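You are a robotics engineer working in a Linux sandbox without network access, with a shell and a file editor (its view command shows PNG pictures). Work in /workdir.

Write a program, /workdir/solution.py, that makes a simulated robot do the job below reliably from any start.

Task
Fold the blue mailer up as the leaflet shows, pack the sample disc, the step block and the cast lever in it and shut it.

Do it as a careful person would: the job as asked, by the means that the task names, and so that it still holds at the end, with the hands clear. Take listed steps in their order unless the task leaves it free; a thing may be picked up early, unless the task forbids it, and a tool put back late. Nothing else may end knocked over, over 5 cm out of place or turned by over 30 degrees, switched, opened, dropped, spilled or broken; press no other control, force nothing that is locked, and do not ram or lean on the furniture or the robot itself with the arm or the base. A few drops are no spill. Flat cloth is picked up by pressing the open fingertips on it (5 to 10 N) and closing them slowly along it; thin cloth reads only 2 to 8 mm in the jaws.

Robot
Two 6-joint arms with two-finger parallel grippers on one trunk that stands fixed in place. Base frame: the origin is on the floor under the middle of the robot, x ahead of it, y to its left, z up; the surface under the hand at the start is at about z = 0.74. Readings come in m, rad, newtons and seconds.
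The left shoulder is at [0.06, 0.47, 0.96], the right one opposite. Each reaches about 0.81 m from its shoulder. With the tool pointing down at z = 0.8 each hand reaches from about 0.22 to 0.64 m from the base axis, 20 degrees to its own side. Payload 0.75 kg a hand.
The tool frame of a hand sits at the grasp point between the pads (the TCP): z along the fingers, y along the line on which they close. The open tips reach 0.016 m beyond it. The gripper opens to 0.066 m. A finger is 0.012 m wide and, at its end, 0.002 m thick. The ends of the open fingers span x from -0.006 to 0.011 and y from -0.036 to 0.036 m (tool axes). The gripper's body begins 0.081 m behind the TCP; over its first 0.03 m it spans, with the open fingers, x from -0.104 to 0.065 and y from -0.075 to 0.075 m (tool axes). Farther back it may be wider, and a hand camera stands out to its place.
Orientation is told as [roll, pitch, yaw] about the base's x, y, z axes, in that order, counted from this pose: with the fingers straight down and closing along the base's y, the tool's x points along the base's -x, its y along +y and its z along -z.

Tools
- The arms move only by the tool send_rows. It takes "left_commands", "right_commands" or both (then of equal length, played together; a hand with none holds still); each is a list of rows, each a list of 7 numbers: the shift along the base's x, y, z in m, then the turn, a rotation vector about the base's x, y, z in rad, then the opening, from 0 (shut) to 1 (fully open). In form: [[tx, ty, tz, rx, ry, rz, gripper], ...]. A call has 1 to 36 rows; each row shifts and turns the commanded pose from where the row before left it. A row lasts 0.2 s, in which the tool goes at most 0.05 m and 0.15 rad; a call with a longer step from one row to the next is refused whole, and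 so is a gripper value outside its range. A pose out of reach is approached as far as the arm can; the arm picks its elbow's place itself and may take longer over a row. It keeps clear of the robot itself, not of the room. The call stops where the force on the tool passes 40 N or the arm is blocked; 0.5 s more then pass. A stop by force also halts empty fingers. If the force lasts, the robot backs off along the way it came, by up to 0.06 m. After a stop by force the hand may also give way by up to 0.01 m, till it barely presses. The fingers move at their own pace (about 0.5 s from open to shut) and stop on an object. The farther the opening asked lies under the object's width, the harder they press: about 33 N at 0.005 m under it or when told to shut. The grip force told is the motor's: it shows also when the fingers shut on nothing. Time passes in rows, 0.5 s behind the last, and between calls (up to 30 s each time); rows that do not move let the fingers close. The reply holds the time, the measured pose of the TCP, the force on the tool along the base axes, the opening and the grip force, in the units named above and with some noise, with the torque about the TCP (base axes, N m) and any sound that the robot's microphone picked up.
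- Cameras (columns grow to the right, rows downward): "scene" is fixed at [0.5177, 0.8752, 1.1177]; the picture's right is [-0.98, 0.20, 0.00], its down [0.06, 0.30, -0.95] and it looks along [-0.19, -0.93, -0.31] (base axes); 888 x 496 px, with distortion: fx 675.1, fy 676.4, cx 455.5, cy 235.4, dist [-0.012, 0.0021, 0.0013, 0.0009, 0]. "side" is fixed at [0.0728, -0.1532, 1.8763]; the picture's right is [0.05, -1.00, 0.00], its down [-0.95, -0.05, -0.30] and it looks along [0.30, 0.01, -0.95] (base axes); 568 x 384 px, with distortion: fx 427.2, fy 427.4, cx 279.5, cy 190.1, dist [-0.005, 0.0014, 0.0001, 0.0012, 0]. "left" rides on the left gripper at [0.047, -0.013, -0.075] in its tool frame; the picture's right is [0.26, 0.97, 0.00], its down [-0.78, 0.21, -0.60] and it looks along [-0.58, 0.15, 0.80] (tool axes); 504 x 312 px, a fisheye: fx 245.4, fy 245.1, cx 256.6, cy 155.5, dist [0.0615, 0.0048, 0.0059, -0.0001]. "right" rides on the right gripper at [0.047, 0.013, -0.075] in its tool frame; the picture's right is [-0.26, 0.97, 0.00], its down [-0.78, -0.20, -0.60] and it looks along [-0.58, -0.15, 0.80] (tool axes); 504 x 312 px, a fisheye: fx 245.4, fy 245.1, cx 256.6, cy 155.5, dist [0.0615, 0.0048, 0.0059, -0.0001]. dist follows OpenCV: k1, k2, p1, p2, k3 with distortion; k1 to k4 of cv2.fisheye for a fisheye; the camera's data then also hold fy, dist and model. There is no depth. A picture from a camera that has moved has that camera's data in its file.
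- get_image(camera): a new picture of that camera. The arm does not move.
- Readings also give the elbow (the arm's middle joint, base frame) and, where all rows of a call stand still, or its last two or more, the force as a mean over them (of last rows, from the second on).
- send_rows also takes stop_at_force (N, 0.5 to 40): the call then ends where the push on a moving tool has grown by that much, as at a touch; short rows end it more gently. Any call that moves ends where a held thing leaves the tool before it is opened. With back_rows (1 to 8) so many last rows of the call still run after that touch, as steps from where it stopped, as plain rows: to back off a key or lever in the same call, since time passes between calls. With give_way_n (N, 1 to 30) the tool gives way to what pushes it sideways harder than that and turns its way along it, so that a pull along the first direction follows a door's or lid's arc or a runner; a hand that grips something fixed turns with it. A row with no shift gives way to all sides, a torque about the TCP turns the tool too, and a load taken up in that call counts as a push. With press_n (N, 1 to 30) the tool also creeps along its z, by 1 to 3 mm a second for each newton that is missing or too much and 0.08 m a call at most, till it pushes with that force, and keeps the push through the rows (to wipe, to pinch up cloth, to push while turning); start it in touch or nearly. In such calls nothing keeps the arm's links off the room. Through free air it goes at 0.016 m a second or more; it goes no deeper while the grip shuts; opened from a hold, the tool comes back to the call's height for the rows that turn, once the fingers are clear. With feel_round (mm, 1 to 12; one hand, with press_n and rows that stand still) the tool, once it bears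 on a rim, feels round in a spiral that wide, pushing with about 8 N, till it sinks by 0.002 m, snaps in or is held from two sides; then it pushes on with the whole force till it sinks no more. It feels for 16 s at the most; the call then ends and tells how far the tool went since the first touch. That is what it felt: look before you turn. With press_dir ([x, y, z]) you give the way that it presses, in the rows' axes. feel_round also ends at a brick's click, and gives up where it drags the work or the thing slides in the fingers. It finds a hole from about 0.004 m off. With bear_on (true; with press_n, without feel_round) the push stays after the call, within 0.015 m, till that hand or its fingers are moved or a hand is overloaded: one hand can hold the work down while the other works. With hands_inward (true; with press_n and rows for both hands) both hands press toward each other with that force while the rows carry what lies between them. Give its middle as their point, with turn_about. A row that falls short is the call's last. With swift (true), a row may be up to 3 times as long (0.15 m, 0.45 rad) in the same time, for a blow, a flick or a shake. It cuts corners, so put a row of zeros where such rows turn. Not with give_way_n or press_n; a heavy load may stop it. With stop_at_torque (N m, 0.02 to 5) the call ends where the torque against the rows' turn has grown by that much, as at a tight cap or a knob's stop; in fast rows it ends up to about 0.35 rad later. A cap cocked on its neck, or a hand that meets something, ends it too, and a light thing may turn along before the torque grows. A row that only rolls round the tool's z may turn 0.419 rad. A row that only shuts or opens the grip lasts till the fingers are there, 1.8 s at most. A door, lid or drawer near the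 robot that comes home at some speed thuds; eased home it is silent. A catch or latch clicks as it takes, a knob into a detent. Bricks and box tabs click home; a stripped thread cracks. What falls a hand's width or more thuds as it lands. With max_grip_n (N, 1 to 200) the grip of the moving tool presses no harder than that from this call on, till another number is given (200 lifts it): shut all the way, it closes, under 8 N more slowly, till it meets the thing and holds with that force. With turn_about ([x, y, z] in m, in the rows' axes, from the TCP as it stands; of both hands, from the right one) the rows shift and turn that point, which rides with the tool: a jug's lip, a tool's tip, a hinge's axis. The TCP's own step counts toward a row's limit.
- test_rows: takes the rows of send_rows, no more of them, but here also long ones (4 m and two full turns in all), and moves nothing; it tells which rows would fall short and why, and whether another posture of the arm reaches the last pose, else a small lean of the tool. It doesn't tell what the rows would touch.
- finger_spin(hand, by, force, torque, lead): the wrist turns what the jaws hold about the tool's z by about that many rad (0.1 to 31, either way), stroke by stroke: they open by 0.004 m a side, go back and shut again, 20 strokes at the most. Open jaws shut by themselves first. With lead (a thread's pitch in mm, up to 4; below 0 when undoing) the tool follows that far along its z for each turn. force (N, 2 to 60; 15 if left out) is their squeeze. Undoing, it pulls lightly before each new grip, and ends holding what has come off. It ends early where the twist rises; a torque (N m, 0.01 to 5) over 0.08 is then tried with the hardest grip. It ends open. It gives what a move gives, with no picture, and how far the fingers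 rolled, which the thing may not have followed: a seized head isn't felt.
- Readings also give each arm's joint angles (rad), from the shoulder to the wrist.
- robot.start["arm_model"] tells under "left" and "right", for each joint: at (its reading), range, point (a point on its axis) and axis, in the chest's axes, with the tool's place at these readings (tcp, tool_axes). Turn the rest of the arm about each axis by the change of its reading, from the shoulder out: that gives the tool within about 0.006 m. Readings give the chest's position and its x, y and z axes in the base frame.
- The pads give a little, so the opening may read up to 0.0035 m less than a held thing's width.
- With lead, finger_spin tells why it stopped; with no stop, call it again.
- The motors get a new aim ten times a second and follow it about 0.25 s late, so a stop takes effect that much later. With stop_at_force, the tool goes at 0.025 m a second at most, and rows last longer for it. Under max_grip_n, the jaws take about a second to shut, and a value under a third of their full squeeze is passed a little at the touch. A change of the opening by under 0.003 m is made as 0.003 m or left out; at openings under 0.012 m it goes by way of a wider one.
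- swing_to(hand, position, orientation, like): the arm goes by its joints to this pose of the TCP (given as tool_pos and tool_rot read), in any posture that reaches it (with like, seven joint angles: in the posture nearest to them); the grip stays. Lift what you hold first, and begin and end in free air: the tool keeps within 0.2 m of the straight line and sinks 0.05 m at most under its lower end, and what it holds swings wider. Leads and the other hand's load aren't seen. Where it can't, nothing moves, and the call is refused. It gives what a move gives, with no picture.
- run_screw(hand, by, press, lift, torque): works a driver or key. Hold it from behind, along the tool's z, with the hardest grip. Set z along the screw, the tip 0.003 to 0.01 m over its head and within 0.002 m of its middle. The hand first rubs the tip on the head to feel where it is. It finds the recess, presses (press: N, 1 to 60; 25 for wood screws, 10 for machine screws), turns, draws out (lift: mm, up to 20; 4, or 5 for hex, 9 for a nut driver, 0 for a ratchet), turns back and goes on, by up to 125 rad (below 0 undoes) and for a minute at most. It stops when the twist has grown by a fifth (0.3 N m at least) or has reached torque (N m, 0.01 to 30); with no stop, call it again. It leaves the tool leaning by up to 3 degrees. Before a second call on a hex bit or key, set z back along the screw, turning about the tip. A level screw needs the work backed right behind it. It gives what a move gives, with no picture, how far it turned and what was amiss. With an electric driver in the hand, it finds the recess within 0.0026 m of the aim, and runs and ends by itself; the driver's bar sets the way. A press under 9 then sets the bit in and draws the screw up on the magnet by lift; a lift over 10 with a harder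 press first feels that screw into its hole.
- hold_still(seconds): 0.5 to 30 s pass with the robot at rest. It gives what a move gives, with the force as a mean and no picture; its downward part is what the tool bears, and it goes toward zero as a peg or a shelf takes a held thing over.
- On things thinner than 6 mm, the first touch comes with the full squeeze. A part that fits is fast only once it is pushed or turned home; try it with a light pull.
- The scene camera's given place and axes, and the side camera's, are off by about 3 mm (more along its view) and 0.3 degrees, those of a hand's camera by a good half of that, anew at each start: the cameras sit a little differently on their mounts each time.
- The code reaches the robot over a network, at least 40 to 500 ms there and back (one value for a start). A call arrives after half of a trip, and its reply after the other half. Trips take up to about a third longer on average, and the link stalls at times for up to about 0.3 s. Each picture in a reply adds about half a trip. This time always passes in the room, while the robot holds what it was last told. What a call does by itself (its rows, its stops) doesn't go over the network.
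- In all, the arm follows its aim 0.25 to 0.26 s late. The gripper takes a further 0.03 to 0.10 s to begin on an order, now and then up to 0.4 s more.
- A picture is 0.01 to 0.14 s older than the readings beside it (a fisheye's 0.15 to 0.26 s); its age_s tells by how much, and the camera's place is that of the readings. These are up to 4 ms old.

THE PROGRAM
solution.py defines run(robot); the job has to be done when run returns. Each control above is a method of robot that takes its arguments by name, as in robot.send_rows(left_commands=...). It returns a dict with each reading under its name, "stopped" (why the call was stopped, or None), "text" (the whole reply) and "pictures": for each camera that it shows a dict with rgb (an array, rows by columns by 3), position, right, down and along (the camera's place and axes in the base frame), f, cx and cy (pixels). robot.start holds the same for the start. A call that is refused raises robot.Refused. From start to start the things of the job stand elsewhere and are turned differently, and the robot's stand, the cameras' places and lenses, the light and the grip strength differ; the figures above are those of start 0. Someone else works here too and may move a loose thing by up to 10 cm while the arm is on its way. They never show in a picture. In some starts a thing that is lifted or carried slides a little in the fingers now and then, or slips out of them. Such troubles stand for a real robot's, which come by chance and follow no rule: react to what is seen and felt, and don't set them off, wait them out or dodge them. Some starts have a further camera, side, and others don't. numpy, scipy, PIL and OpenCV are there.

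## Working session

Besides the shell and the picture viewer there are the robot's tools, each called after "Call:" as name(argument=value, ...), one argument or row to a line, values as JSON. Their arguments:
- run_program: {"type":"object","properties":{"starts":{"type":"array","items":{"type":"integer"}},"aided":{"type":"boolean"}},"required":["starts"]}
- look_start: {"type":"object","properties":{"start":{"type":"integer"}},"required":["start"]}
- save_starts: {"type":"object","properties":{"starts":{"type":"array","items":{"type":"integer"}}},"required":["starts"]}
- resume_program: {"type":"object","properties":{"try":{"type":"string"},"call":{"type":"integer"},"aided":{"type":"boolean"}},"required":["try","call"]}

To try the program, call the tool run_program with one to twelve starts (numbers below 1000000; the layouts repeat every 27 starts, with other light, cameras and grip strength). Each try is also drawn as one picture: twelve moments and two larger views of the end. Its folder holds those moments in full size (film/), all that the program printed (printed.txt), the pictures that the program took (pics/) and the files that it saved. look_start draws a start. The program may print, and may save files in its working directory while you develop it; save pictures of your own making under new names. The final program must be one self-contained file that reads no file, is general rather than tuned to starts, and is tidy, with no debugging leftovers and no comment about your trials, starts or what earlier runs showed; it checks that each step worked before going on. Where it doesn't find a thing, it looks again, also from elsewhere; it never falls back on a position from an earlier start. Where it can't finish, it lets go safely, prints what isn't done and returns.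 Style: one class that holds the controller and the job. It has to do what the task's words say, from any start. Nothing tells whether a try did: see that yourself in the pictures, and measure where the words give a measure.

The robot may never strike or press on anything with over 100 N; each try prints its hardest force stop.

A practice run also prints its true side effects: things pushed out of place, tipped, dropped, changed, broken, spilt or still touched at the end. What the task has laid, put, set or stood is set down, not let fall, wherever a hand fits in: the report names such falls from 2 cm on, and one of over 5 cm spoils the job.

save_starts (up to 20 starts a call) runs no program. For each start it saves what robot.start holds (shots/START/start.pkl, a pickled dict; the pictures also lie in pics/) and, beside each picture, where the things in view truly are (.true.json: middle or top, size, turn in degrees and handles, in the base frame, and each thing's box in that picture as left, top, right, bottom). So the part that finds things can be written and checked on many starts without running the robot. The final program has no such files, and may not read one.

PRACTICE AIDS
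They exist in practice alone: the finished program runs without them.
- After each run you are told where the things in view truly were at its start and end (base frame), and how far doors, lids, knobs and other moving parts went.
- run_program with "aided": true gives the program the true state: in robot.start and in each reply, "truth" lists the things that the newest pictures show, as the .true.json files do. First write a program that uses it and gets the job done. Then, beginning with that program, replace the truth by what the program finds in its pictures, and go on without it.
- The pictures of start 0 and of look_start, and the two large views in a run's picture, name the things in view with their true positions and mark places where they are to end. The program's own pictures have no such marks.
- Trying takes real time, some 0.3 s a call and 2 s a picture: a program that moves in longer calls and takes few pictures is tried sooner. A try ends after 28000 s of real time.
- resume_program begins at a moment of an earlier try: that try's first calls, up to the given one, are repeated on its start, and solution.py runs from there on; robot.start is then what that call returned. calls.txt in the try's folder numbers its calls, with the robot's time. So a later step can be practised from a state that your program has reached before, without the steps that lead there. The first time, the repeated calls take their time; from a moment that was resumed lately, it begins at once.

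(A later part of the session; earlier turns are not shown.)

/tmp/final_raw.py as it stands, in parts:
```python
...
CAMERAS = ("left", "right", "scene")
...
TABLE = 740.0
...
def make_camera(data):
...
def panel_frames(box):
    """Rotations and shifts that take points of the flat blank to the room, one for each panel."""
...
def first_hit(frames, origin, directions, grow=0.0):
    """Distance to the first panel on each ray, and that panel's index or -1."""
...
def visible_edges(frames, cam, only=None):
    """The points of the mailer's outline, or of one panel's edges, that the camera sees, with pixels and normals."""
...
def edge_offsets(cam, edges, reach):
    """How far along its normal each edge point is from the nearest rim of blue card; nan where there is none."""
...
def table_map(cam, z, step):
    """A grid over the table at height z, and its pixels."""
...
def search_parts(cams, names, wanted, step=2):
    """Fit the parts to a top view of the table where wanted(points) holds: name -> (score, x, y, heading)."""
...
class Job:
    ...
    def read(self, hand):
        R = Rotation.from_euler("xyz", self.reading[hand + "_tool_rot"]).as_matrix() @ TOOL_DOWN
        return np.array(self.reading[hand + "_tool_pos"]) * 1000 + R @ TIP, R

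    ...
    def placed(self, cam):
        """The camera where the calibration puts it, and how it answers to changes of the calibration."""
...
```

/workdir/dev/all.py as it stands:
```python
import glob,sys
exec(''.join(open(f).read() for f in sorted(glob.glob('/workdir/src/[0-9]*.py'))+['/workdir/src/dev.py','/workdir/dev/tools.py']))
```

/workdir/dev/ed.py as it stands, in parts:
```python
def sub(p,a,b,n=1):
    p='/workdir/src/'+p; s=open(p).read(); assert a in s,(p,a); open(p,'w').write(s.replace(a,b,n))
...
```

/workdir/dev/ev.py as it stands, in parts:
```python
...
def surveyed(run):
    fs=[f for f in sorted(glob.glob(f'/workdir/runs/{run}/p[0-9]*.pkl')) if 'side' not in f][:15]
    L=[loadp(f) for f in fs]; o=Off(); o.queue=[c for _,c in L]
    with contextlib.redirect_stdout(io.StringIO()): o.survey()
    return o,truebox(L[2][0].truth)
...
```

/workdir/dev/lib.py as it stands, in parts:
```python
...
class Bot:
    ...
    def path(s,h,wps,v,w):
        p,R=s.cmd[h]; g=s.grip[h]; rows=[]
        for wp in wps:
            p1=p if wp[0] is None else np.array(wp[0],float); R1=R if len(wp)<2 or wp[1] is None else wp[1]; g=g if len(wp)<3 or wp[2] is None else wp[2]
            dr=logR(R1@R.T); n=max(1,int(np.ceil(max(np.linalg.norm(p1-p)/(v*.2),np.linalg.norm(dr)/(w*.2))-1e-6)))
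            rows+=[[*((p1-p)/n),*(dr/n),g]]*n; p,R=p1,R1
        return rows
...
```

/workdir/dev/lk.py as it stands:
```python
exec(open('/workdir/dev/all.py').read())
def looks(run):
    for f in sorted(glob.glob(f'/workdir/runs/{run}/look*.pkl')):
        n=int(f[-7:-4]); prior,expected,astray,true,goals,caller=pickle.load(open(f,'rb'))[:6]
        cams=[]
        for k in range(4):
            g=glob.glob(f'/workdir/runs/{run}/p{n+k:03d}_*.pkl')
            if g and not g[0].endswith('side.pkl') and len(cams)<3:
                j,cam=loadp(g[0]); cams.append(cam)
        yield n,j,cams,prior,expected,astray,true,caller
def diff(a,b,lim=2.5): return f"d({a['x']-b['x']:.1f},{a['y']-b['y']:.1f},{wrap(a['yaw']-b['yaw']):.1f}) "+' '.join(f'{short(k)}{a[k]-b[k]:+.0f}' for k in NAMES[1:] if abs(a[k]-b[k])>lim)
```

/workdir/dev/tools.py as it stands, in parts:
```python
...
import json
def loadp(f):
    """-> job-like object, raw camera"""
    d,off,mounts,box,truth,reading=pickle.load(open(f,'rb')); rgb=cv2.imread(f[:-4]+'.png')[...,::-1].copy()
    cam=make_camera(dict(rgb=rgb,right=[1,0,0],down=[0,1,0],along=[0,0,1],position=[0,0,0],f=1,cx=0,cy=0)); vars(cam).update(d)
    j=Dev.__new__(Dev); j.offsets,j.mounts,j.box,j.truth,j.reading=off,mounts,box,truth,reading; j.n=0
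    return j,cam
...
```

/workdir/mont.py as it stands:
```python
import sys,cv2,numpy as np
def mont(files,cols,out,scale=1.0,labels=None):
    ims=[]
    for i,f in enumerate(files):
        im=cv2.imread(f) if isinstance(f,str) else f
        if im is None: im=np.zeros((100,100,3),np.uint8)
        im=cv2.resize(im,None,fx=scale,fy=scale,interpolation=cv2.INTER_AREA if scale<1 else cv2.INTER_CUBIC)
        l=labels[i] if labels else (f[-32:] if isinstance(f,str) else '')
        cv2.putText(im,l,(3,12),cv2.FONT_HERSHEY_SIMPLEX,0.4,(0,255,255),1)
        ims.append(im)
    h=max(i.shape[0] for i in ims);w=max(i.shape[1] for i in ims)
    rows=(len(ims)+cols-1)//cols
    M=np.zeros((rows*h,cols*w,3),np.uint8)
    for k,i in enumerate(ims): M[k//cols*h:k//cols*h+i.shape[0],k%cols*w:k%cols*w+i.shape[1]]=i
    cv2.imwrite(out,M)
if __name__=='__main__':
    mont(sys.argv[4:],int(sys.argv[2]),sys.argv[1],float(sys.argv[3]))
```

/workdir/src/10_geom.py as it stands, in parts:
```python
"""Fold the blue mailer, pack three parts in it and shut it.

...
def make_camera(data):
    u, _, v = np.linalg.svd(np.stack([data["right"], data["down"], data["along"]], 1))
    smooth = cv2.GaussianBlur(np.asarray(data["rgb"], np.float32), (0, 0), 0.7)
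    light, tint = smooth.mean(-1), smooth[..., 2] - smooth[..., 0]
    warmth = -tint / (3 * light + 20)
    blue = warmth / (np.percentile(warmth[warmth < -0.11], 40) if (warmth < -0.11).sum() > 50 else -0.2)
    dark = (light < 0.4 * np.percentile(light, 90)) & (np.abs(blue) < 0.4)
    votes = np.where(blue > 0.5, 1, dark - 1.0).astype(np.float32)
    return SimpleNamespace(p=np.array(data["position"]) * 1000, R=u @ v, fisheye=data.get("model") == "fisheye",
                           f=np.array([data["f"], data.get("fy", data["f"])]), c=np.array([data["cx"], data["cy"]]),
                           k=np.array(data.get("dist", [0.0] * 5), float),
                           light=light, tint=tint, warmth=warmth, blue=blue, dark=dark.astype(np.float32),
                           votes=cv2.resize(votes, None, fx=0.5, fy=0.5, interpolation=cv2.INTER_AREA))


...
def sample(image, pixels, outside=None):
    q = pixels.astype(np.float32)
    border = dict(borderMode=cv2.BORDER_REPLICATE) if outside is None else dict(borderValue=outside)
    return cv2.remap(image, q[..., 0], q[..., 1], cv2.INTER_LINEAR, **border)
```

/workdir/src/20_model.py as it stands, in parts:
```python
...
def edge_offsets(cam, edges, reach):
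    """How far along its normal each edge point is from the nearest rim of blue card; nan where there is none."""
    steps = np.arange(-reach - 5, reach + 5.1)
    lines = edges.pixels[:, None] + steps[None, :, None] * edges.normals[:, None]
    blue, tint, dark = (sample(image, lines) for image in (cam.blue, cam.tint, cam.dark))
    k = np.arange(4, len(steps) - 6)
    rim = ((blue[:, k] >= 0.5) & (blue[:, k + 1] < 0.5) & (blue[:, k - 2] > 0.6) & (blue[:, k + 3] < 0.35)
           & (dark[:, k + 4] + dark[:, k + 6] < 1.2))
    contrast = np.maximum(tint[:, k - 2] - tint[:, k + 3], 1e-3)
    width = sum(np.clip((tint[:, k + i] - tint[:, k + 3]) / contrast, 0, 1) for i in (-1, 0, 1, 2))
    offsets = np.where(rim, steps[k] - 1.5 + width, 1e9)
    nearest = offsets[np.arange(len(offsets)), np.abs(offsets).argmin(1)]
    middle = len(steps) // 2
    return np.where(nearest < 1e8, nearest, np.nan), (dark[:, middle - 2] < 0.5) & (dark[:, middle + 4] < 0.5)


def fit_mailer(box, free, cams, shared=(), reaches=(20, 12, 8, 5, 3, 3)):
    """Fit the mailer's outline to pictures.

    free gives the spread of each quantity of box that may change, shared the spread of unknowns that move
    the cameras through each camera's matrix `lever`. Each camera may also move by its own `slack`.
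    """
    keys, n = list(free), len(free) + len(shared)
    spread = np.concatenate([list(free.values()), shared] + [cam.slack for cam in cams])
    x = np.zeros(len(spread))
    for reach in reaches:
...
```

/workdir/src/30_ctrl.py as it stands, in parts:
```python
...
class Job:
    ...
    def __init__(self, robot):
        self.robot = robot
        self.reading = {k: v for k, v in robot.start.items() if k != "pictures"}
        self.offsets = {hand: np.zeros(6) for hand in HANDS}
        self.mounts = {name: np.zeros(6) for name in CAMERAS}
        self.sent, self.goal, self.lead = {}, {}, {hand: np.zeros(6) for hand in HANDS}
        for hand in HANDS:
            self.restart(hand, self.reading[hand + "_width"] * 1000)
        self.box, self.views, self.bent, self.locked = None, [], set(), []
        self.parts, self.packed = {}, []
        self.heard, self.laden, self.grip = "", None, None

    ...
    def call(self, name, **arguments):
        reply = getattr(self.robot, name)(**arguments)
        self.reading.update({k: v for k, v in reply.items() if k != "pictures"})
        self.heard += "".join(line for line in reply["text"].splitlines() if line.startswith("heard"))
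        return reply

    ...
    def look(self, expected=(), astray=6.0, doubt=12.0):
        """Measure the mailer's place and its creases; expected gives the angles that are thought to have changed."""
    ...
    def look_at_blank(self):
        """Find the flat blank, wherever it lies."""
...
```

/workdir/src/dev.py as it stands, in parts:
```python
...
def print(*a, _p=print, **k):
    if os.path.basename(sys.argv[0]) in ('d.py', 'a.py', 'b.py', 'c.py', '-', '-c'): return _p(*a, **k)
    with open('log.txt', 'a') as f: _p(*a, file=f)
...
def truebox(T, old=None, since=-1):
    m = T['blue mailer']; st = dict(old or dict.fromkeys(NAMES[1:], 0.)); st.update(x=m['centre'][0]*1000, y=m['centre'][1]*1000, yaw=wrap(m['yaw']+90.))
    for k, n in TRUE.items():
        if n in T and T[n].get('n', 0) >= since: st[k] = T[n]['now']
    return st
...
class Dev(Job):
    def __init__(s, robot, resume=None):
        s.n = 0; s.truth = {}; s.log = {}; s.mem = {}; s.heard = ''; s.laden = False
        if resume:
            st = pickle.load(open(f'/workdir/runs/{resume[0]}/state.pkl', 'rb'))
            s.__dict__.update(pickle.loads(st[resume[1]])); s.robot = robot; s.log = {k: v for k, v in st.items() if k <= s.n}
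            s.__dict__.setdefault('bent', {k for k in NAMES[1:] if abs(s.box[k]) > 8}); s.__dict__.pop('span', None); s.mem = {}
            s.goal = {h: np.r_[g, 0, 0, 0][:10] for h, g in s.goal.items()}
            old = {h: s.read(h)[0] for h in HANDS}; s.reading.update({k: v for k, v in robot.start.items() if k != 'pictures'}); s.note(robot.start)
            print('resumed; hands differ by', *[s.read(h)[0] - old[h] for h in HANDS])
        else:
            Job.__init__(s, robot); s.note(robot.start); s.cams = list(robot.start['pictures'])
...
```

View /workdir/v/m.png

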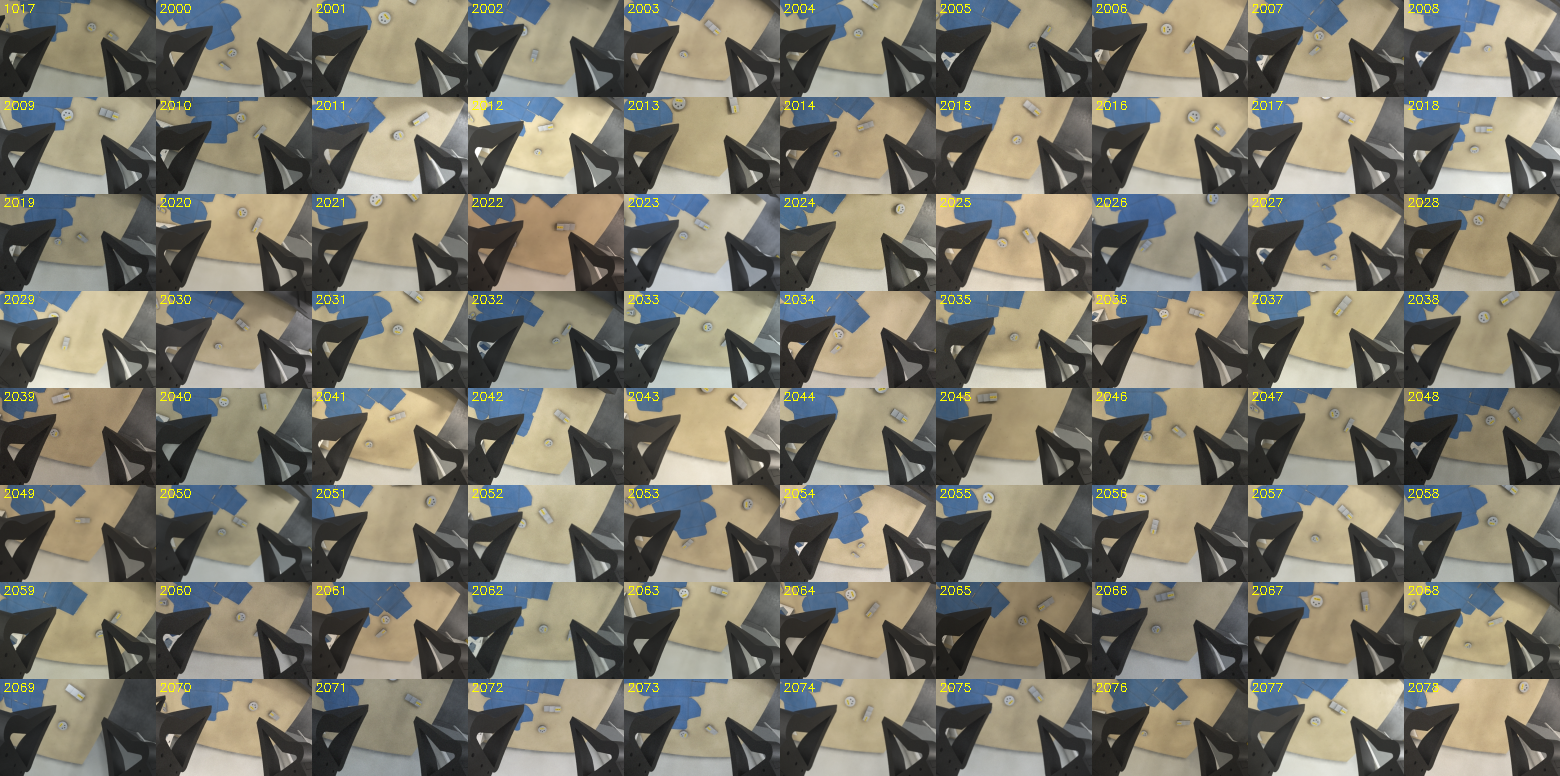

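```bash
cd /workdir; cat > /tmp/a.py <<'EOF'
exec(open('/workdir/dev/ev.py').read())
import json
rows=[]
for d in sorted(glob.glob('/workdir/shots/*')):
    st=pickle.load(open(d+'/start.pkl','rb')); T={}
    for f in glob.glob(d+'/pics/*.true.json'):
        for t in json.load(open(f))['things']: T[t['name'].replace('blue mailer ','')]=t
    if 'blue mailer' not in T: continue
    box=truebox(T); fr=panel_frames(box)
    for name in CAMERAS:
        data=st['pictures'][name]; cam=make_camera(data); rgb=cv2.GaussianBlur(np.asarray(data['rgb'],np.float32),(0,0),1.5)
        pts,px=table_map(cam,TABLE,8); H,W=cam.light.shape
        ok=(px[...,0]>2)&(px[...,0]<W-3)&(px[...,1]>2)&(px[...,1]<H-3)&(pts[...,0]>200)&(pts[...,0]<700)&(abs(pts[...,1])<500)
        P=pts[ok]; q=px[ok].round().astype(int); col=rgb[q[:,1],q[:,0]]
        dd=P-cam.p; dd/=np.linalg.norm(dd,axis=1,keepdims=True)
        on=first_hit(fr,cam.p,dd,-12)[1]>=0; off=first_hit(fr,cam.p,dd,25)[1]<0
        L=col.mean(1); lit=L>0.45*np.percentile(cam.light,90)
        table=np.median(col[off&lit],0)
        c=col[on]; w=(c[:,2]-c[:,0])/(c.sum(1)+20); card=np.median(c[w>np.percentile(w,50)],0) if len(c)>30 else np.full(3,np.nan)
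        l=rgb.mean(-1); dk=rgb[(l<np.percentile(l,25))]
        grey=np.median(dk/dk.mean(1,keepdims=True),0)*dk.mean()
        rows.append((d.split('/')[-1],name,table,card,grey,(np.asarray(data['rgb']).max(-1)>=254).mean()))
pickle.dump(rows,open('/tmp/cols.pkl','wb'))
EOF
python3 /tmp/a.py; cat > /tmp/b.py <<'EOF'
import pickle,numpy as np
np.set_printoptions(precision=3,suppress=True,linewidth=200)
rows=pickle.load(open('/tmp/cols.pkl','rb'))
wm=lambda c:(c[...,0]-c[...,2])/(c.sum(-1)+20)
for name in('left','right','scene'):
    R=[r for r in rows if r[1]==name]; T,C,G=(np.array([r[k] for r in R]) for k in(2,3,4)); g=G/G.mean(1,keepdims=True)
    pc=lambda v:np.nanpercentile(v,[0,2,10,50,90,98,100])
    print(name,len(R)); print(' table warmth',pc(wm(T)),' balanced',pc(wm(T/g))); print(' card warmth ',pc(wm(C)),' balanced',pc(wm(C/g)))
    print(' grey R/B',pc(G[:,0]/G[:,2]),'level',pc(G.mean(1)).round()); print(' table level',pc(T.mean(1)).round(),'grey/table',pc(G.mean(1)/T.mean(1)),'sat',pc([r[5] for r in R]))
    o=np.argsort(G[:,0]/G[:,2]); print(' cool',[R[i][0] for i in o[:4]],'warm',[R[i][0] for i in o[-4:]],'bright',[R[i][0] for i in np.argsort(T.mean(1))[-4:]],'dim',[R[i][0] for i in np.argsort(T.mean(1))[:4]])
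    lr=lambda c:np.log(c[:,0]/c[:,2]); print(' slope table~grey',np.polyfit(lr(G),lr(T),1), 'resid',np.std(lr(T)-np.polyval(np.polyfit(lr(G),lr(T),1),lr(G))).round(3))
EOF
python3 /tmp/b.py
```

```text
left 107
 table warmth [0.05  0.059 0.071 0.094 0.118 0.127 0.147]  balanced [0.064 0.068 0.071 0.078 0.086 0.089 0.094]
 card warmth  [-0.241 -0.234 -0.223 -0.201 -0.178 -0.162 -0.152]  balanced [-0.229 -0.226 -0.223 -0.217 -0.21  -0.203 -0.2  ]
 grey R/B [0.923 0.945 0.973 1.052 1.138 1.182 1.246] level [31. 34. 36. 44. 52. 56. 58.]
 table level [117. 126. 135. 158. 180. 192. 205.] grey/table [0.246 0.253 0.264 0.277 0.301 0.32  0.331] sat [0.    0.    0.    0.    0.    0.    0.003]
 cool ['2026', '2023', '2071', '11'] warm ['2043', '2039', '22', '2022'] bright ['2011', '2029', '9', '2012'] dim ['2065', '2048', '2', '2066']
 slope table~grey [0.985 0.252] resid 0.018
right 107
 table warmth [0.024 0.054 0.063 0.096 0.121 0.143 0.197]  balanced [0.063 0.065 0.072 0.078 0.085 0.09  0.092]
 card warmth  [-0.267 -0.24  -0.23  -0.198 -0.173 -0.15  -0.1  ]  balanced [-0.228 -0.225 -0.222 -0.217 -0.21  -0.206 -0.202]
 grey R/B [0.831 0.901 0.956 1.063 1.153 1.242 1.54 ] level [32. 35. 39. 45. 54. 66. 70.]
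 table level [118. 126. 132. 154. 185. 200. 205.] grey/table [0.252 0.264 0.274 0.292 0.323 0.346 0.352] sat [0.    0.    0.    0.    0.014 0.048 0.1  ]
 cool ['21', '2001', '3', '2008'] warm ['2030', '2041', '2006', '1017'] bright ['2040', '2023', '2043', '2012'] dim ['2045', '2049', '2020', '2026']
 slope table~grey [0.931 0.254] resid 0.018
scene 107
 table warmth [0.052 0.058 0.066 0.093 0.117 0.126 0.138]  balanced [0.07  0.075 0.081 0.088 0.093 0.096 0.102]
 card warmth  [-0.242 -0.233 -0.226 -0.201 -0.174 -0.167 -0.148]  balanced [-0.22  -0.217 -0.212 -0.206 -0.201 -0.197 -0.193]
 grey R/B [0.892 0.915 0.93  1.017 1.109 1.137 1.179] level [43. 43. 48. 56. 66. 73. 79.]
 table level [120. 127. 134. 151. 177. 193. 220.] grey/table [0.307 0.324 0.339 0.362 0.395 0.412 0.438] sat [0.    0.    0.    0.    0.002 0.039 0.401]
 cool ['2023', '2040', '21', '2004'] warm ['2074', '2015', '2006', '12'] bright ['2012', '2017', '10', '2015'] dim ['2026', '2055', '17', '2016']
 slope table~grey [0.936 0.281] resid 0.017
```

```bash
cd /workdir; cat > /tmp/b.py <<'EOF'
import glob,cv2,numpy as np
np.set_printoptions(precision=2,suppress=True,linewidth=220)
for run in ('093_start1017','093_start1018','093_start1021'):
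    for name in('left','right','scene'):
        v=[];lv=[]
        for f in sorted(glob.glob(f'/workdir/runs/{run}/pics/*_{name}.png')):
            rgb=cv2.GaussianBlur(cv2.imread(f)[...,::-1].astype(np.float32),(0,0),0.7); l=rgb.mean(-1); dk=rgb[l<np.percentile(l,25)]
            g=np.median(dk/dk.mean(1,keepdims=True),0); v.append(g[0]/g[2]); lv.append(np.percentile(l,90))
        print(run,name,len(v),'first',np.array(v[:2]),'range',np.percentile(v,[0,10,50,90,100]),'P90',np.percentile(lv,[0,50,100]))
EOF
python3 /tmp/b.py; grep -n "make_camera" src/*.py dev/*.py; ls runs | tail -30 | tr '\n' ' '
```

```text
093_start1017 left 57 first [1.05 1.05] range [1.02 1.02 1.04 1.09 1.1 ] P90 [115.36 142.36 173.  ]
093_start1017 right 57 first [1.54 1.54] range [1.47 1.48 1.52 1.55 1.57] P90 [105.9  156.67 170.02]
093_start1017 scene 9 first [0.99 0.99] range [0.99 0.99 0.99 0.99 0.99] P90 [183.55 184.01 184.04]
093_start1018 left 51 first [1.06 1.06] range [0.98 1.   1.05 1.08 1.1 ] P90 [108.91 144.96 162.99]
093_start1018 right 48 first [1.27 1.26] range [1.15 1.23 1.26 1.28 1.31] P90 [ 94.71 140.8  160.65]
093_start1018 scene 38 first [0.98 0.98] range [0.98 0.98 0.98 0.99 0.99] P90 [179.03 179.48 181.99]
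093_start1021 left 59 first [1.18 1.19] range [1.08 1.1  1.18 1.2  1.26] P90 [132.83 178.5  205.26]
093_start1021 right 58 first [1.01 1.  ] range [0.9  0.97 1.   1.01 1.03] P90 [142.8  190.78 217.89]
093_start1021 scene 45 first [1.03 1.02] range [1.02 1.02 1.02 1.02 1.03] P90 [212.97 213.29 213.83]
src/10_geom.py:143:def make_camera(data):
src/30_ctrl.py:153:        cam = make_camera(self.call("get_image", camera=name)["pictures"][name])
dev/tools.py:7:    cam=make_camera(dict(rgb=rgb,right=[1,0,0],down=[0,1,0],along=[0,0,1],position=[0,0,0],f=1,cx=0,cy=0)); vars(cam).update(d)
082_start20 082_start3 082_start4 082_start6 083_start20 084_start20 085_start1 086_start4 087_start4 088_start0 088_start10 088_start5 088_start7 088_start8 088_start9 089_start10 090_start10 091_start10 092_start122 092_start150 092_start178 092_start38 092_start66 092_start94 093_start1017 093_start1018 093_start1020 093_start1021 093_start1022 093_start1023 
```

```bash
cd /workdir; cat > /tmp/b.py <<'EOF'
exec(open('/workdir/dev/ed.py').read())
G,M,P,C,S,F,K,H='10_geom.py','20_model.py','25_parts.py','30_ctrl.py','40_steps.py','50_fold.py','55_pack.py','60_shut.py'
sub(G,'''def make_camera(data):
''','''def white_balance(data):
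    """Gains that make the robot's own grey, which fills the darkest quarter of a picture, neutral."""
    rgb = cv2.GaussianBlur(np.asarray(data["rgb"], np.float32), (0, 0), 1.5).reshape(-1, 3) + 0.1
    darkest = rgb[rgb.sum(1) <= np.percentile(rgb.sum(1), 25)]
    return 1 / np.median(darkest / darkest.mean(1, keepdims=True), 0)


def make_camera(data, gains):
    """A camera's geometry, and its picture as maps of brightness, of warm against blue and of the dark robot."""
''')
sub(G,'''    smooth = cv2.GaussianBlur(np.asarray(data["rgb"], np.float32), (0, 0), 0.7)
''','''    smooth = cv2.GaussianBlur(np.minimum(np.asarray(data["rgb"], np.float32) * gains, 255 * gains.min()), (0, 0), 0.7)
''')
sub(C,'''        cam = make_camera(self.call("get_image", camera=name)["pictures"][name])
''','''        data = self.call("get_image", camera=name)["pictures"][name]
        if name not in self.gains:
            self.gains[name] = white_balance(data)
        cam = make_camera(data, self.gains[name])
''')
sub(C,'''        self.mounts = {name: np.zeros(6) for name in CAMERAS}
''','''        self.mounts, self.gains = {name: np.zeros(6) for name in CAMERAS}, {}
''')
sub('dev.py',"s.__dict__.pop('span', None);","s.__dict__.pop('span', None); s.__dict__.setdefault('gains', {});")
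s=open('/workdir/dev/tools.py').read()
s=s.replace("position=[0,0,0],f=1,cx=0,cy=0)); vars(cam).update(d)","position=[0,0,0],f=1,cx=0,cy=0),gains_for(f)); vars(cam).update(d)")
s=s.replace("def loadp(f):","""GAINS={}
def gains_for(f):
    if os.environ.get('NOWB'): return np.ones(3,np.float32)
    key=(os.path.dirname(f),f[:-4].split('_')[-1])
    if key not in GAINS: GAINS[key]=white_balance(dict(rgb=cv2.imread(sorted(glob.glob(f'{key[0]}/p[0-9]*_{key[1]}.png'))[0])[...,::-1]))
    return GAINS[key]
def loadp(f):""")
open('/workdir/dev/tools.py','w').write(s)
EOF
python3 /tmp/b.py
cat > /tmp/a.py <<'EOF'
exec(open('/workdir/dev/ev.py').read())
import time
out=[]
for run in sorted(os.path.basename(d) for d in glob.glob('/workdir/runs/088_*')+glob.glob('/workdir/runs/092_*')):
    o,t=surveyed(run)
    for n,j,cams,prior,expected,astray,true,caller in looks(run):
        o.queue=list(cams); o.box=dict(prior); rec=pickle.load(open(f'/workdir/runs/{run}/look{n:03d}.pkl','rb'))
        o.locked=rec[6]; o.bent=set(rec[7]); more=rec[8]; ok=True
        try:
            if caller in('drag','place_blank'): o.look_at_blank()
            else: o.look(expected,astray,*more)
        except Trouble as e: ok=False
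        out.append((run,n,caller,ok,dict(o.box),true,o.fit.good,o.fit.share))
pickle.dump(out,open('/tmp/ev_%s.pkl'%os.environ.get('NOWB','wb'),'wb'))
EOF
export OMP_NUM_THREADS=1 OPENBLAS_NUM_THREADS=1; (NOWB=no python3 /tmp/a.py > /tmp/o1.txt 2>&1 &  python3 /tmp/a.py > /tmp/o2.txt 2>&1; wait); tail -3 /tmp/o1.txt /tmp/o2.txt
```

```text
tail: option used in invalid context -- 3
```

```bash
cd /workdir; cat /tmp/o1.txt /tmp/o2.txt | tail -n 5; cat > /tmp/b.py <<'EOF'
import pickle,numpy as np
np.set_printoptions(precision=2,suppress=True,linewidth=220)
A,B=(pickle.load(open(f'/tmp/ev_{k}.pkl','rb')) for k in('no','wb'))
wrap=lambda a:(a+180)%360-180
for tag,E in(('no',A),('wb',B)):
    sh=np.array([e[7] for e in E]); d=np.array([[e[4]['x']-e[5]['x'],e[4]['y']-e[5]['y'],wrap(e[4]['yaw']-e[5]['yaw'])] for e in E])
    for r in set(e[0] for e in E):
        m=np.array([e[0]==r for e in E]); d[m]-=np.median(d[m],0)
    ang=np.array([max(abs(e[4][k]-e[5][k]) for k in('front','back','lid','tuck','left outer','right outer','left wing','right wing')) for e in E])
    print(tag,len(E),'fails',sum(not e[3] for e in E),'share',np.percentile(sh,[0,2,10,50]),'pos',np.percentile(np.hypot(d[:,0],d[:,1]),[50,90,98,100]),'yaw',np.percentile(abs(d[:,2]),[50,98,100]),'ang',np.percentile(ang,[50,90,98,100]))
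for a,b in zip(A,B):
    dd={k:round(b[4][k]-a[4][k]) for k in a[4] if abs(b[4][k]-a[4][k])>(2.5 if k in 'xyaw' else 7)}
    if dd: print(a[0],a[1],a[2],{k:(round(a[4][k]),round(b[4][k]),round(a[5][k])) for k in dd},round(a[7],2),round(b[7],2))
EOF
python3 /tmp/b.py
```

```text
no 440 fails 0 share [0.52 0.72 0.81 0.9 ] pos [0.75 1.54 1.94 5.1 ] yaw [0.25 0.69 0.83] ang [ 0.73  3.52  6.76 28.13]
wb 440 fails 0 share [0.52 0.72 0.8  0.91] pos [0.7  1.45 1.86 2.62] yaw [0.23 0.7  0.81] ang [ 0.74  3.46  7.5  28.09]
088_start7 238 break_back_wall {'front': (93, 68, 93)} 0.91 0.85
092_start38 677 fold_tuck {'tuck': (65, 55, 64)} 0.83 0.83
092_start94 266 raise_back_wall {'y': (43, 48, 48)} 0.81 0.83
```

```bash
cd /workdir; cat > /tmp/b.py <<'EOF'
import pickle,numpy as np
B=pickle.load(open('/tmp/ev_wb.pkl','rb'))
for b in B:
    dd={k:(round(b[4][k]),round(b[5][k])) for k in('front','back','lid','tuck','left outer','right outer','left wing','right wing') if abs(b[4][k]-b[5][k])>7}
    if dd or b[7]<0.68: print(b[0],b[1],b[2],dd,round(b[7],2))
EOF
python3 /tmp/b.py
cat > /tmp/a.py <<'EOF'
exec(open('/workdir/dev/ev.py').read())
import json
rows=[]
for d in sorted(glob.glob('/workdir/shots/*'))[int(sys.argv[1])::2]:
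    st=pickle.load(open(d+'/start.pkl','rb'))
    for name in ('left','right'):
        T={t['name']:t for t in json.load(open(f'{d}/pics/000_{name}.true.json'))['things']}
        data=st['pictures'][name]; cams=[make_camera(data,g) for g in(np.ones(3,np.float32),white_balance(data))]
        for k,n in PART.items():
            t=T.get(n)
            if not t: continue
            l,tp,r,b=t['box']
            if l<8 or tp<8 or r>496 or b>304: continue
            if cams[1].dark[tp-4:b+4,l-4:r+4].mean()>0.04: continue
            c=np.array(t['centre'][:2])*1000
            near=lambda p:np.linalg.norm(p[...,:2]-c,axis=-1)<45
            rows.append((d.split('/')[-1],name,k,r-l,*[search_parts([cam],[k],near)[k][0] for cam in cams]))
pickle.dump(rows,open(f'/tmp/parts{sys.argv[1]}.pkl','wb'))
EOF
export OMP_NUM_THREADS=1 OPENBLAS_NUM_THREADS=1; (python3 /tmp/a.py 0 & python3 /tmp/a.py 1; wait); python3 - <<'EOF'
import pickle,numpy as np
np.set_printoptions(precision=2,suppress=True,linewidth=220)
R=pickle.load(open('/tmp/parts0.pkl','rb'))+pickle.load(open('/tmp/parts1.pkl','rb'))
for k in('disc','block','lever'):
    a=np.array([r[4:] for r in R if r[2]==k]); print(k,len(a),np.percentile(a[:,0],[0,2,10,50]),np.percentile(a[:,1],[0,2,10,50]))
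for r in R:
    if min(r[4:])<0.68: print(r[:4],np.round(r[4:],2))
EOF
```

```text
088_start0 646 fold_wing {} 0.68
088_start10 257 raise_front_wall {'front': (50, 78)} 0.92
088_start10 362 raise_back_wall {'front': (78, 68)} 0.93
088_start10 739 fold_wing {'right wing': (122, 97)} 0.7
088_start10 754 fold_wing {'right wing': (120, 97)} 0.83
088_start10 761 back_up {'right wing': (120, 97)} 0.85
088_start10 780 fold_tuck {'right wing': (120, 97)} 0.82
088_start10 822 lower_lid {'right wing': (121, 97)} 0.94
088_start7 238 break_back_wall {'front': (68, 93)} 0.85
088_start7 602 fold_wing {} 0.64
092_start178 699 back_up {} 0.57
092_start178 718 fold_tuck {} 0.52
092_start38 677 fold_tuck {'tuck': (55, 64)} 0.83Traceback (most recent call last):
  File "/tmp/a.py", line 12, in <module>
    l,tp,r,b=t['box']
             ~^^^^^^^
KeyError: 'box'
Traceback (most recent call last):
  File "/tmp/a.py", line 12, in <module>
    l,tp,r,b=t['box']
             ~^^^^^^^
KeyError: 'box'
Traceback (most recent call last):
  File "<stdin>", line 3, in <module>
FileNotFoundError: [Errno 2] No such file or directory: '/tmp/parts0.pkl'
```

```bash
cd /workdir; sed -i "s/if not t: continue/if not t or 'box' not in t: continue/" /tmp/a.py; export OMP_NUM_THREADS=1 OPENBLAS_NUM_THREADS=1; (python3 /tmp/a.py 0 & python3 /tmp/a.py 1; wait); python3 - <<'EOF'
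import pickle,numpy as np
np.set_printoptions(precision=2,suppress=True,linewidth=220)
R=pickle.load(open('/tmp/parts0.pkl','rb'))+pickle.load(open('/tmp/parts1.pkl','rb'))
for k in('disc','block','lever'):
    a=np.array([r[4:] for r in R if r[2]==k]); print(k,len(a),np.percentile(a[:,0],[0,2,10,50]),np.percentile(a[:,1],[0,2,10,50]))
for r in R:
    if min(r[4:])<0.68: print(r[:4],np.round(r[4:],2))
EOF
cat > /tmp/a.py <<'EOF'
exec(open('/workdir/dev/ev.py').read())
sys.path.insert(0,'/workdir'); from mont import mont
run='092_start178'; o,t=surveyed(run); ims=[]
E={e[1]:e for e in pickle.load(open('/tmp/ev_wb.pkl','rb')) if e[0]==run}
for n,j,cams,prior,expected,astray,true,caller in looks(run):
    if n!=718: continue
    for c in cams:
        c=o.placed(c); e=visible_edges(panel_frames(E[n][4]),c); im=cv2.resize(c.rgb[...,::-1],None,fx=2,fy=2)
        if e is not None:
            miss,clear=edge_offsets(c,e,3)
            for q,m,cl in zip(e.pixels,miss,clear): cv2.circle(im,tuple(int(v*2) for v in q),2,(0,255,0) if abs(m)<1.5 else (0,0,255) if cl else (255,0,255),-1)
        ims.append(im if c.fisheye else im[150:774,400:1408])
mont(ims,2,'/workdir/v/m.png',0.8)
EOF
python3 /tmp/a.py
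```

```text
disc 108 [0.76 0.77 0.84 0.91] [0.77 0.77 0.83 0.91]
block 76 [0.5  0.53 0.81 0.91] [0.49 0.53 0.81 0.91]
lever 31 [0.83 0.84 0.86 0.9 ] [0.85 0.85 0.86 0.9 ]
('2027', 'left', 'block', 31) [0.51 0.52]
('2077', 'right', 'block', 42) [0.62 0.61]
('2', 'left', 'block', 34) [0.5  0.49]
('2000', 'left', 'block', 39) [0.64 0.63]
('2054', 'left', 'block', 30) [0.54 0.54]Traceback (most recent call last):
  File "/tmp/a.py", line 8, in <module>
    c=o.placed(c); e=visible_edges(panel_frames(E[n][4]),c); im=cv2.resize(c.rgb[...,::-1],None,fx=2,fy=2)
                                                                           ^^^^^
AttributeError: 'types.SimpleNamespace' object has no attribute 'rgb'
```

View /workdir/v/m.png

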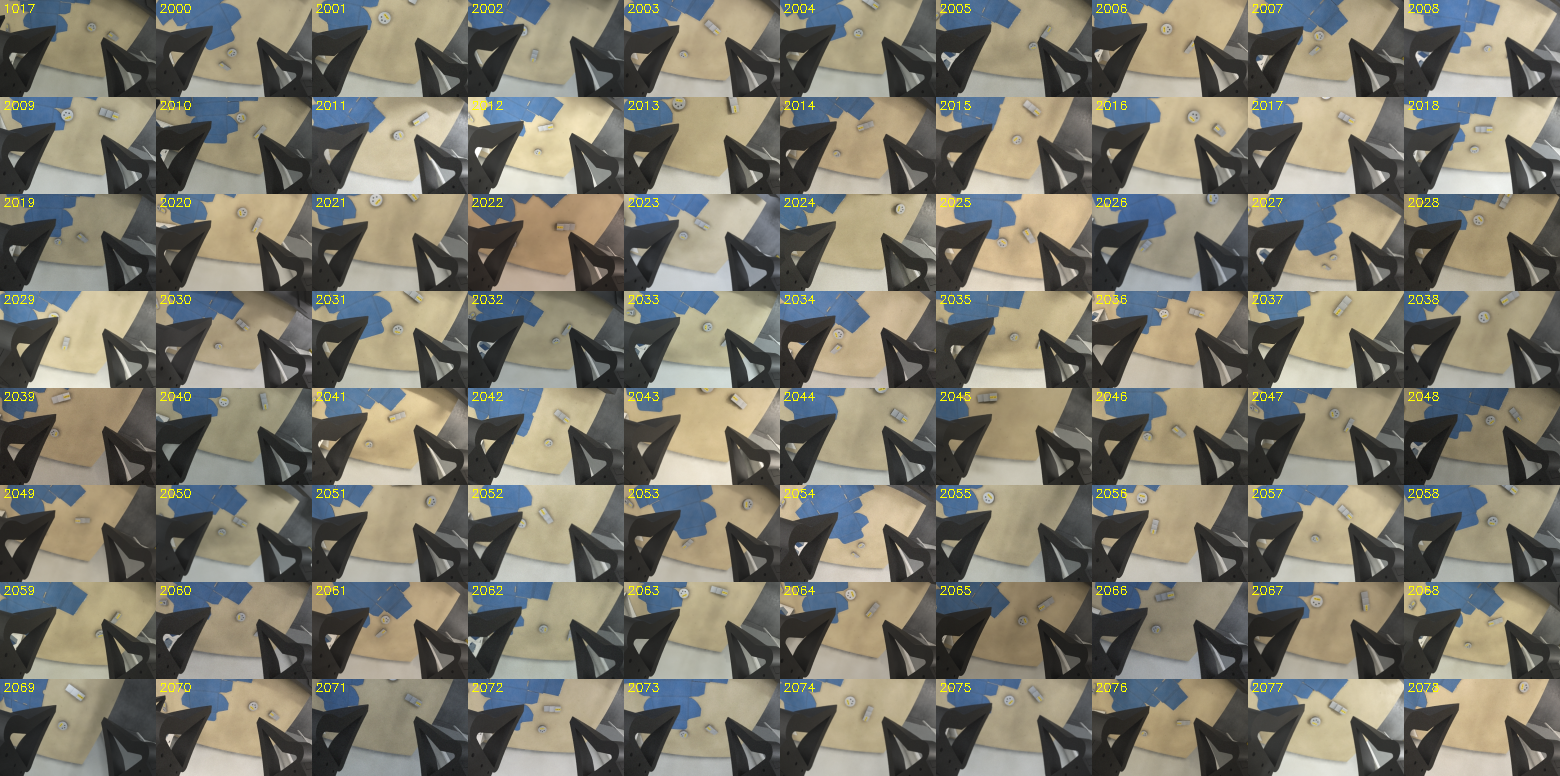

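```bash
cd /workdir; sed -i 's/^    j=Dev.__new__(Dev); j.offsets/    cam.rgb=rgb; j=Dev.__new__(Dev); j.offsets/' dev/tools.py; python3 /tmp/a.py
```

```text
(no output)
```

View /workdir/v/m.png

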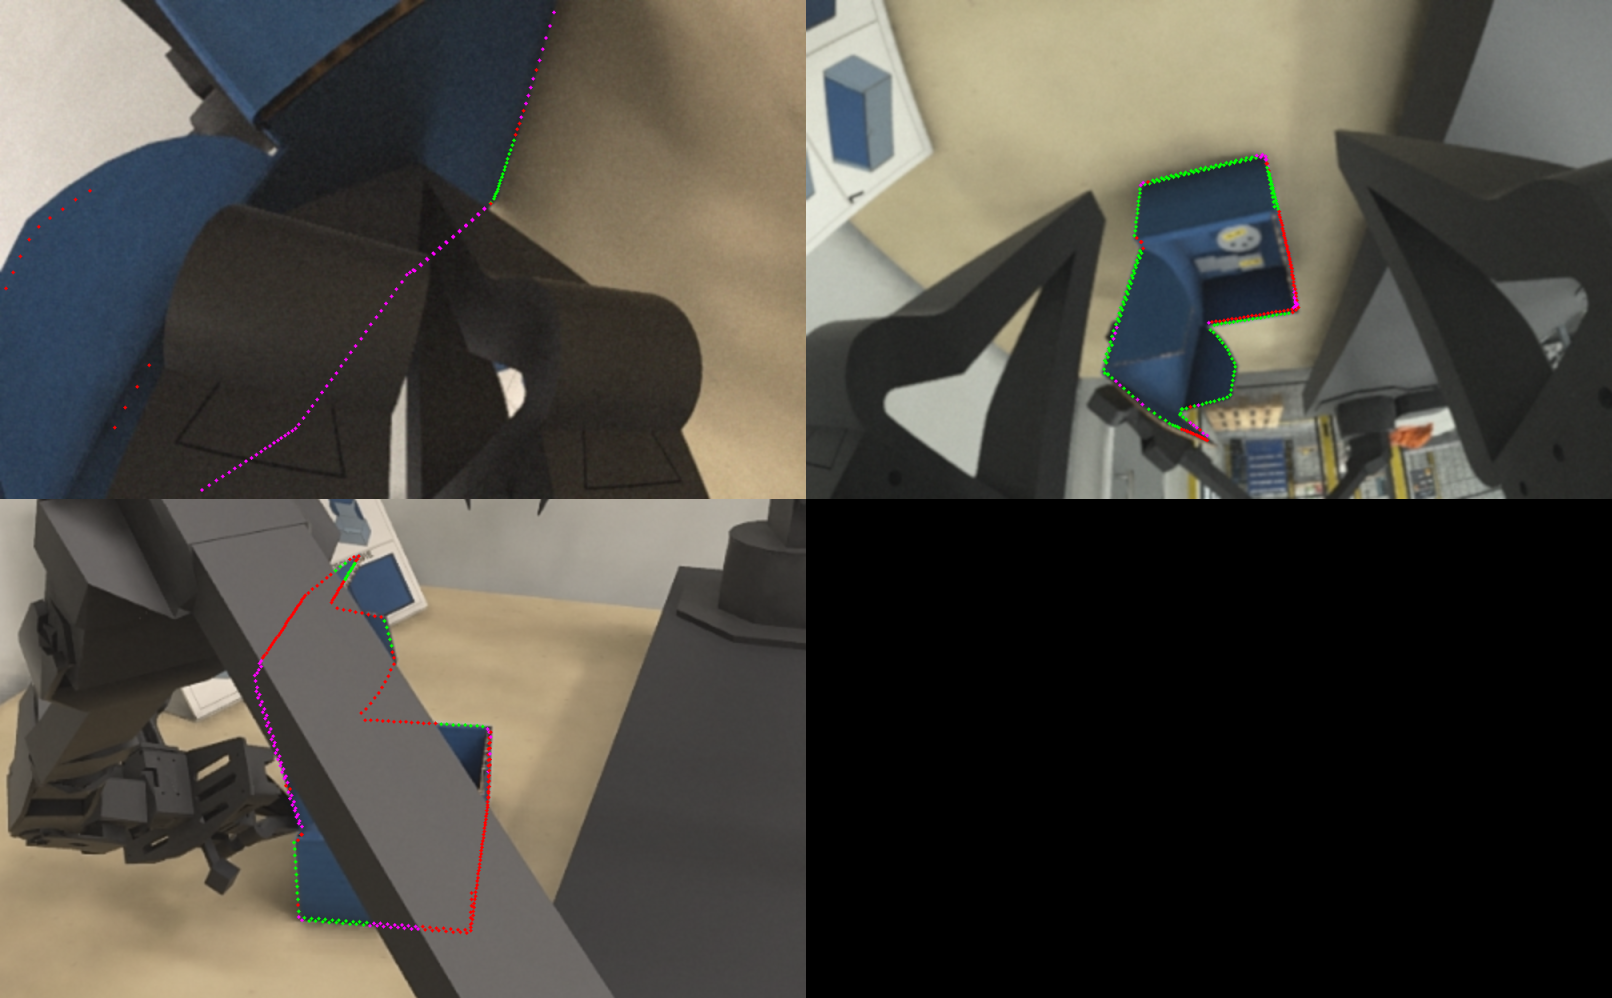

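```bash
cd /workdir; cat > /tmp/b.py <<'EOF'
exec(open('/workdir/dev/ed.py').read())
G,M,P,C,S,F,K,H='10_geom.py','20_model.py','25_parts.py','30_ctrl.py','40_steps.py','50_fold.py','55_pack.py','60_shut.py'
sub(G,'''    dark = (light < 0.4 * np.percentile(light, 90)) & (np.abs(blue) < 0.4)
''','''    dark = (light < 0.4 * np.percentile(light, 90)) & (np.abs(blue) < 0.4)
    grey = dark | (light < 0.7 * np.percentile(light, 90)) & (np.abs(warmth) < 0.03)
''')
sub(G,'''                           light=light, tint=tint, warmth=warmth, blue=blue, dark=dark.astype(np.float32),
''','''                           light=light, tint=tint, warmth=warmth, blue=blue,
                           dark=dark.astype(np.float32), grey=grey.astype(np.float32),
''')
sub(G,'of warm against blue and of the dark robot.','of warm against blue and of the grey robot.')
sub(M,'''    """How far along its normal each edge point is from the nearest rim of blue card; nan where there is none."""''',
'''    """For each edge point: how far off the nearest rim of blue card is, or nan, and whether the view of it is free."""''')
sub(M,'''    middle = len(steps) // 2
    return np.where(nearest < 1e8, nearest, np.nan), (dark[:, middle - 2] < 0.5) & (dark[:, middle + 4] < 0.5)
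''','''    middle = len(steps) // 2
    clear = (sample(cam.grey, lines)[:, middle - 2] < 0.5) & (dark[:, middle + 4] < 0.5)
    return np.where(nearest < 1e8, nearest, np.nan), clear
''')
EOF
python3 /tmp/b.py
cat > /tmp/a.py <<'EOF'
exec(open('/workdir/dev/ev.py').read())
out=[]
for run in sorted(os.path.basename(d) for d in glob.glob('/workdir/runs/088_*')+glob.glob('/workdir/runs/092_*'))[int(sys.argv[1])::2]:
    o,t=surveyed(run)
    for n,j,cams,prior,expected,astray,true,caller in looks(run):
        o.queue=list(cams); o.box=dict(prior); rec=pickle.load(open(f'/workdir/runs/{run}/look{n:03d}.pkl','rb'))
        o.locked=rec[6]; o.bent=set(rec[7]); more=rec[8]; ok=True
        try:
            if caller in('drag','place_blank'): o.look_at_blank()
            else: o.look(expected,astray,*more)
        except Trouble as e: ok=False
        out.append((run,n,caller,ok,dict(o.box),true,o.fit.good,o.fit.share))
pickle.dump(out,open('/tmp/ev_%s.pkl'%sys.argv[1],'wb'))
EOF
cp /tmp/a.py dev/evall.py
export OMP_NUM_THREADS=1 OPENBLAS_NUM_THREADS=1; (python3 /tmp/a.py 0 &  python3 /tmp/a.py 1; wait)
cat > dev/evsum.py <<'EOF'
import pickle,numpy as np
np.set_printoptions(precision=2,suppress=True,linewidth=220)
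E=pickle.load(open('/tmp/ev_0.pkl','rb'))+pickle.load(open('/tmp/ev_1.pkl','rb'))
wrap=lambda a:(a+180)%360-180
K=('front','back','lid','tuck','left outer','right outer','left wing','right wing')
sh=np.array([e[7] for e in E]); d=np.array([[e[4]['x']-e[5]['x'],e[4]['y']-e[5]['y'],wrap(e[4]['yaw']-e[5]['yaw'])] for e in E])
for r in set(e[0] for e in E):
    m=np.array([e[0]==r for e in E]); d[m]-=np.median(d[m],0)
ang=np.array([max(abs(e[4][k]-e[5][k]) for k in K) for e in E])
print(len(E),'fails',sum(not e[3] for e in E),'share',np.percentile(sh,[0,2,10,50]),'pos',np.percentile(np.hypot(d[:,0],d[:,1]),[50,90,98,100]),'yaw',np.percentile(abs(d[:,2]),[50,98,100]),'ang',np.percentile(ang,[50,90,98,100]))
for b in E:
    dd={k:(round(b[4][k]),round(b[5][k])) for k in K if abs(b[4][k]-b[5][k])>7}
    if dd or b[7]<0.72: print(b[0],b[1],b[2],dd,round(b[7],2))
EOF
python3 dev/evsum.py
```

```text
440 fails 0 share [0.74 0.79 0.84 0.92] pos [0.7  1.45 1.86 2.62] yaw [0.23 0.7  0.81] ang [ 0.74  3.46  6.76 28.09]
088_start10 257 raise_front_wall {'front': (50, 78)} 0.92
088_start10 362 raise_back_wall {'front': (78, 68)} 0.93
088_start10 754 fold_wing {'right wing': (120, 97)} 0.84
088_start10 761 back_up {'right wing': (120, 97)} 0.87
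088_start10 780 fold_tuck {'right wing': (120, 97)} 0.83
088_start10 822 lower_lid {'right wing': (121, 97)} 0.94
088_start7 238 break_back_wall {'front': (68, 93)} 0.85
092_start38 677 fold_tuck {'tuck': (55, 64)} 0.91
```

```bash
cd /workdir; for s in 1020 1021; do echo == $s; grep -v -E "^[0-9]+ [0-9.]+ s (send_rows|get_image|hold_still)$" runs/093_start$s/calls.txt | head; awk '{d=$2-p; p=$2; c=substr($4,1,1); if(NR>100&&NR<330) printf "%s%s ", (c=="s"?"":c NR ":"), (c=="g"?"":sprintf("%.0f",d))}' runs/093_start$s/calls.txt | sed -E 's/(g[0-9]+:) g[0-9]+: g[0-9]+:/\1/g'; echo; done
```

```text
== 1020
7 1 1 1 1 1 2 1 5 1 1 g112: 4 1 1 1 5 2 4 1 1 g124: 4 1 1 1 1 3 2 4 1 1 g137: 4 1 1 1 1 5 2 4 1 1 g150: 5 1 1 1 1 1 1 1 1 g162: 5 1 1 1 1 1 1 1 2 1 2 1 1 1 5 1 1 1 g183: 1 1 1 g189: 5 1 1 1 1 1 1 1 g200: 6 1 1 1 2 1 4 1 1 1 5 1 g215: 6 1 1 2 3 1 h224:18 3 1 2 5 1 1 g231: 1 1 1 1 4 1 1 1 1 1 2 1 5 1 1 1 1 1 1 1 1 1 1 1 1 2 8 3 1 1 1 1 1 1 1 1 1 1 g272: 5 3 1 4 1 g280: 2 1 1 1 1 g288: 6 5 1 1 2 3 4 1 h299:19 3 1 8 1 1 g305: 4 1 1 1 2 1 7 1 1 1 3 3 1 g321: 3 1 1 1 2 1 
== 1021
5 1 1 g104: 5 1 1 1 5 2 4 1 1 g116: 5 1 1 1 1 5 2 4 1 1 g129: 5 1 1 1 1 5 2 4 1 1 g142: 6 1 1 1 1 1 1 1 g153: 6 1 1 1 1 1 1 2 1 2 2 1 2 5 1 1 1 g173: 1 1 1 g179: 5 1 1 1 1 1 1 1 1 1 g192: 5 1 1 1 1 2 1 4 1 2 1 5 1 g208: 5 1 1 1 1 1 2 1 2 2 1 2 5 1 1 1 g227: 1 1 1 g233: 5 1 1 1 1 1 1 g243: 6 1 1 1 1 1 2 1 4 1 2 1 5 1 g260: 6 1 1 2 3 1 h269:19 3 1 2 5 1 1 g276: 2 1 1 1 4 1 1 1 1 1 1 2 1 5 1 1 1 1 1 1 1 1 1 1 1 1 1 2 8 3 1 1 1 1 1 1 1 1 1 g318: 5 3 1 4 1 g326: 2 
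```

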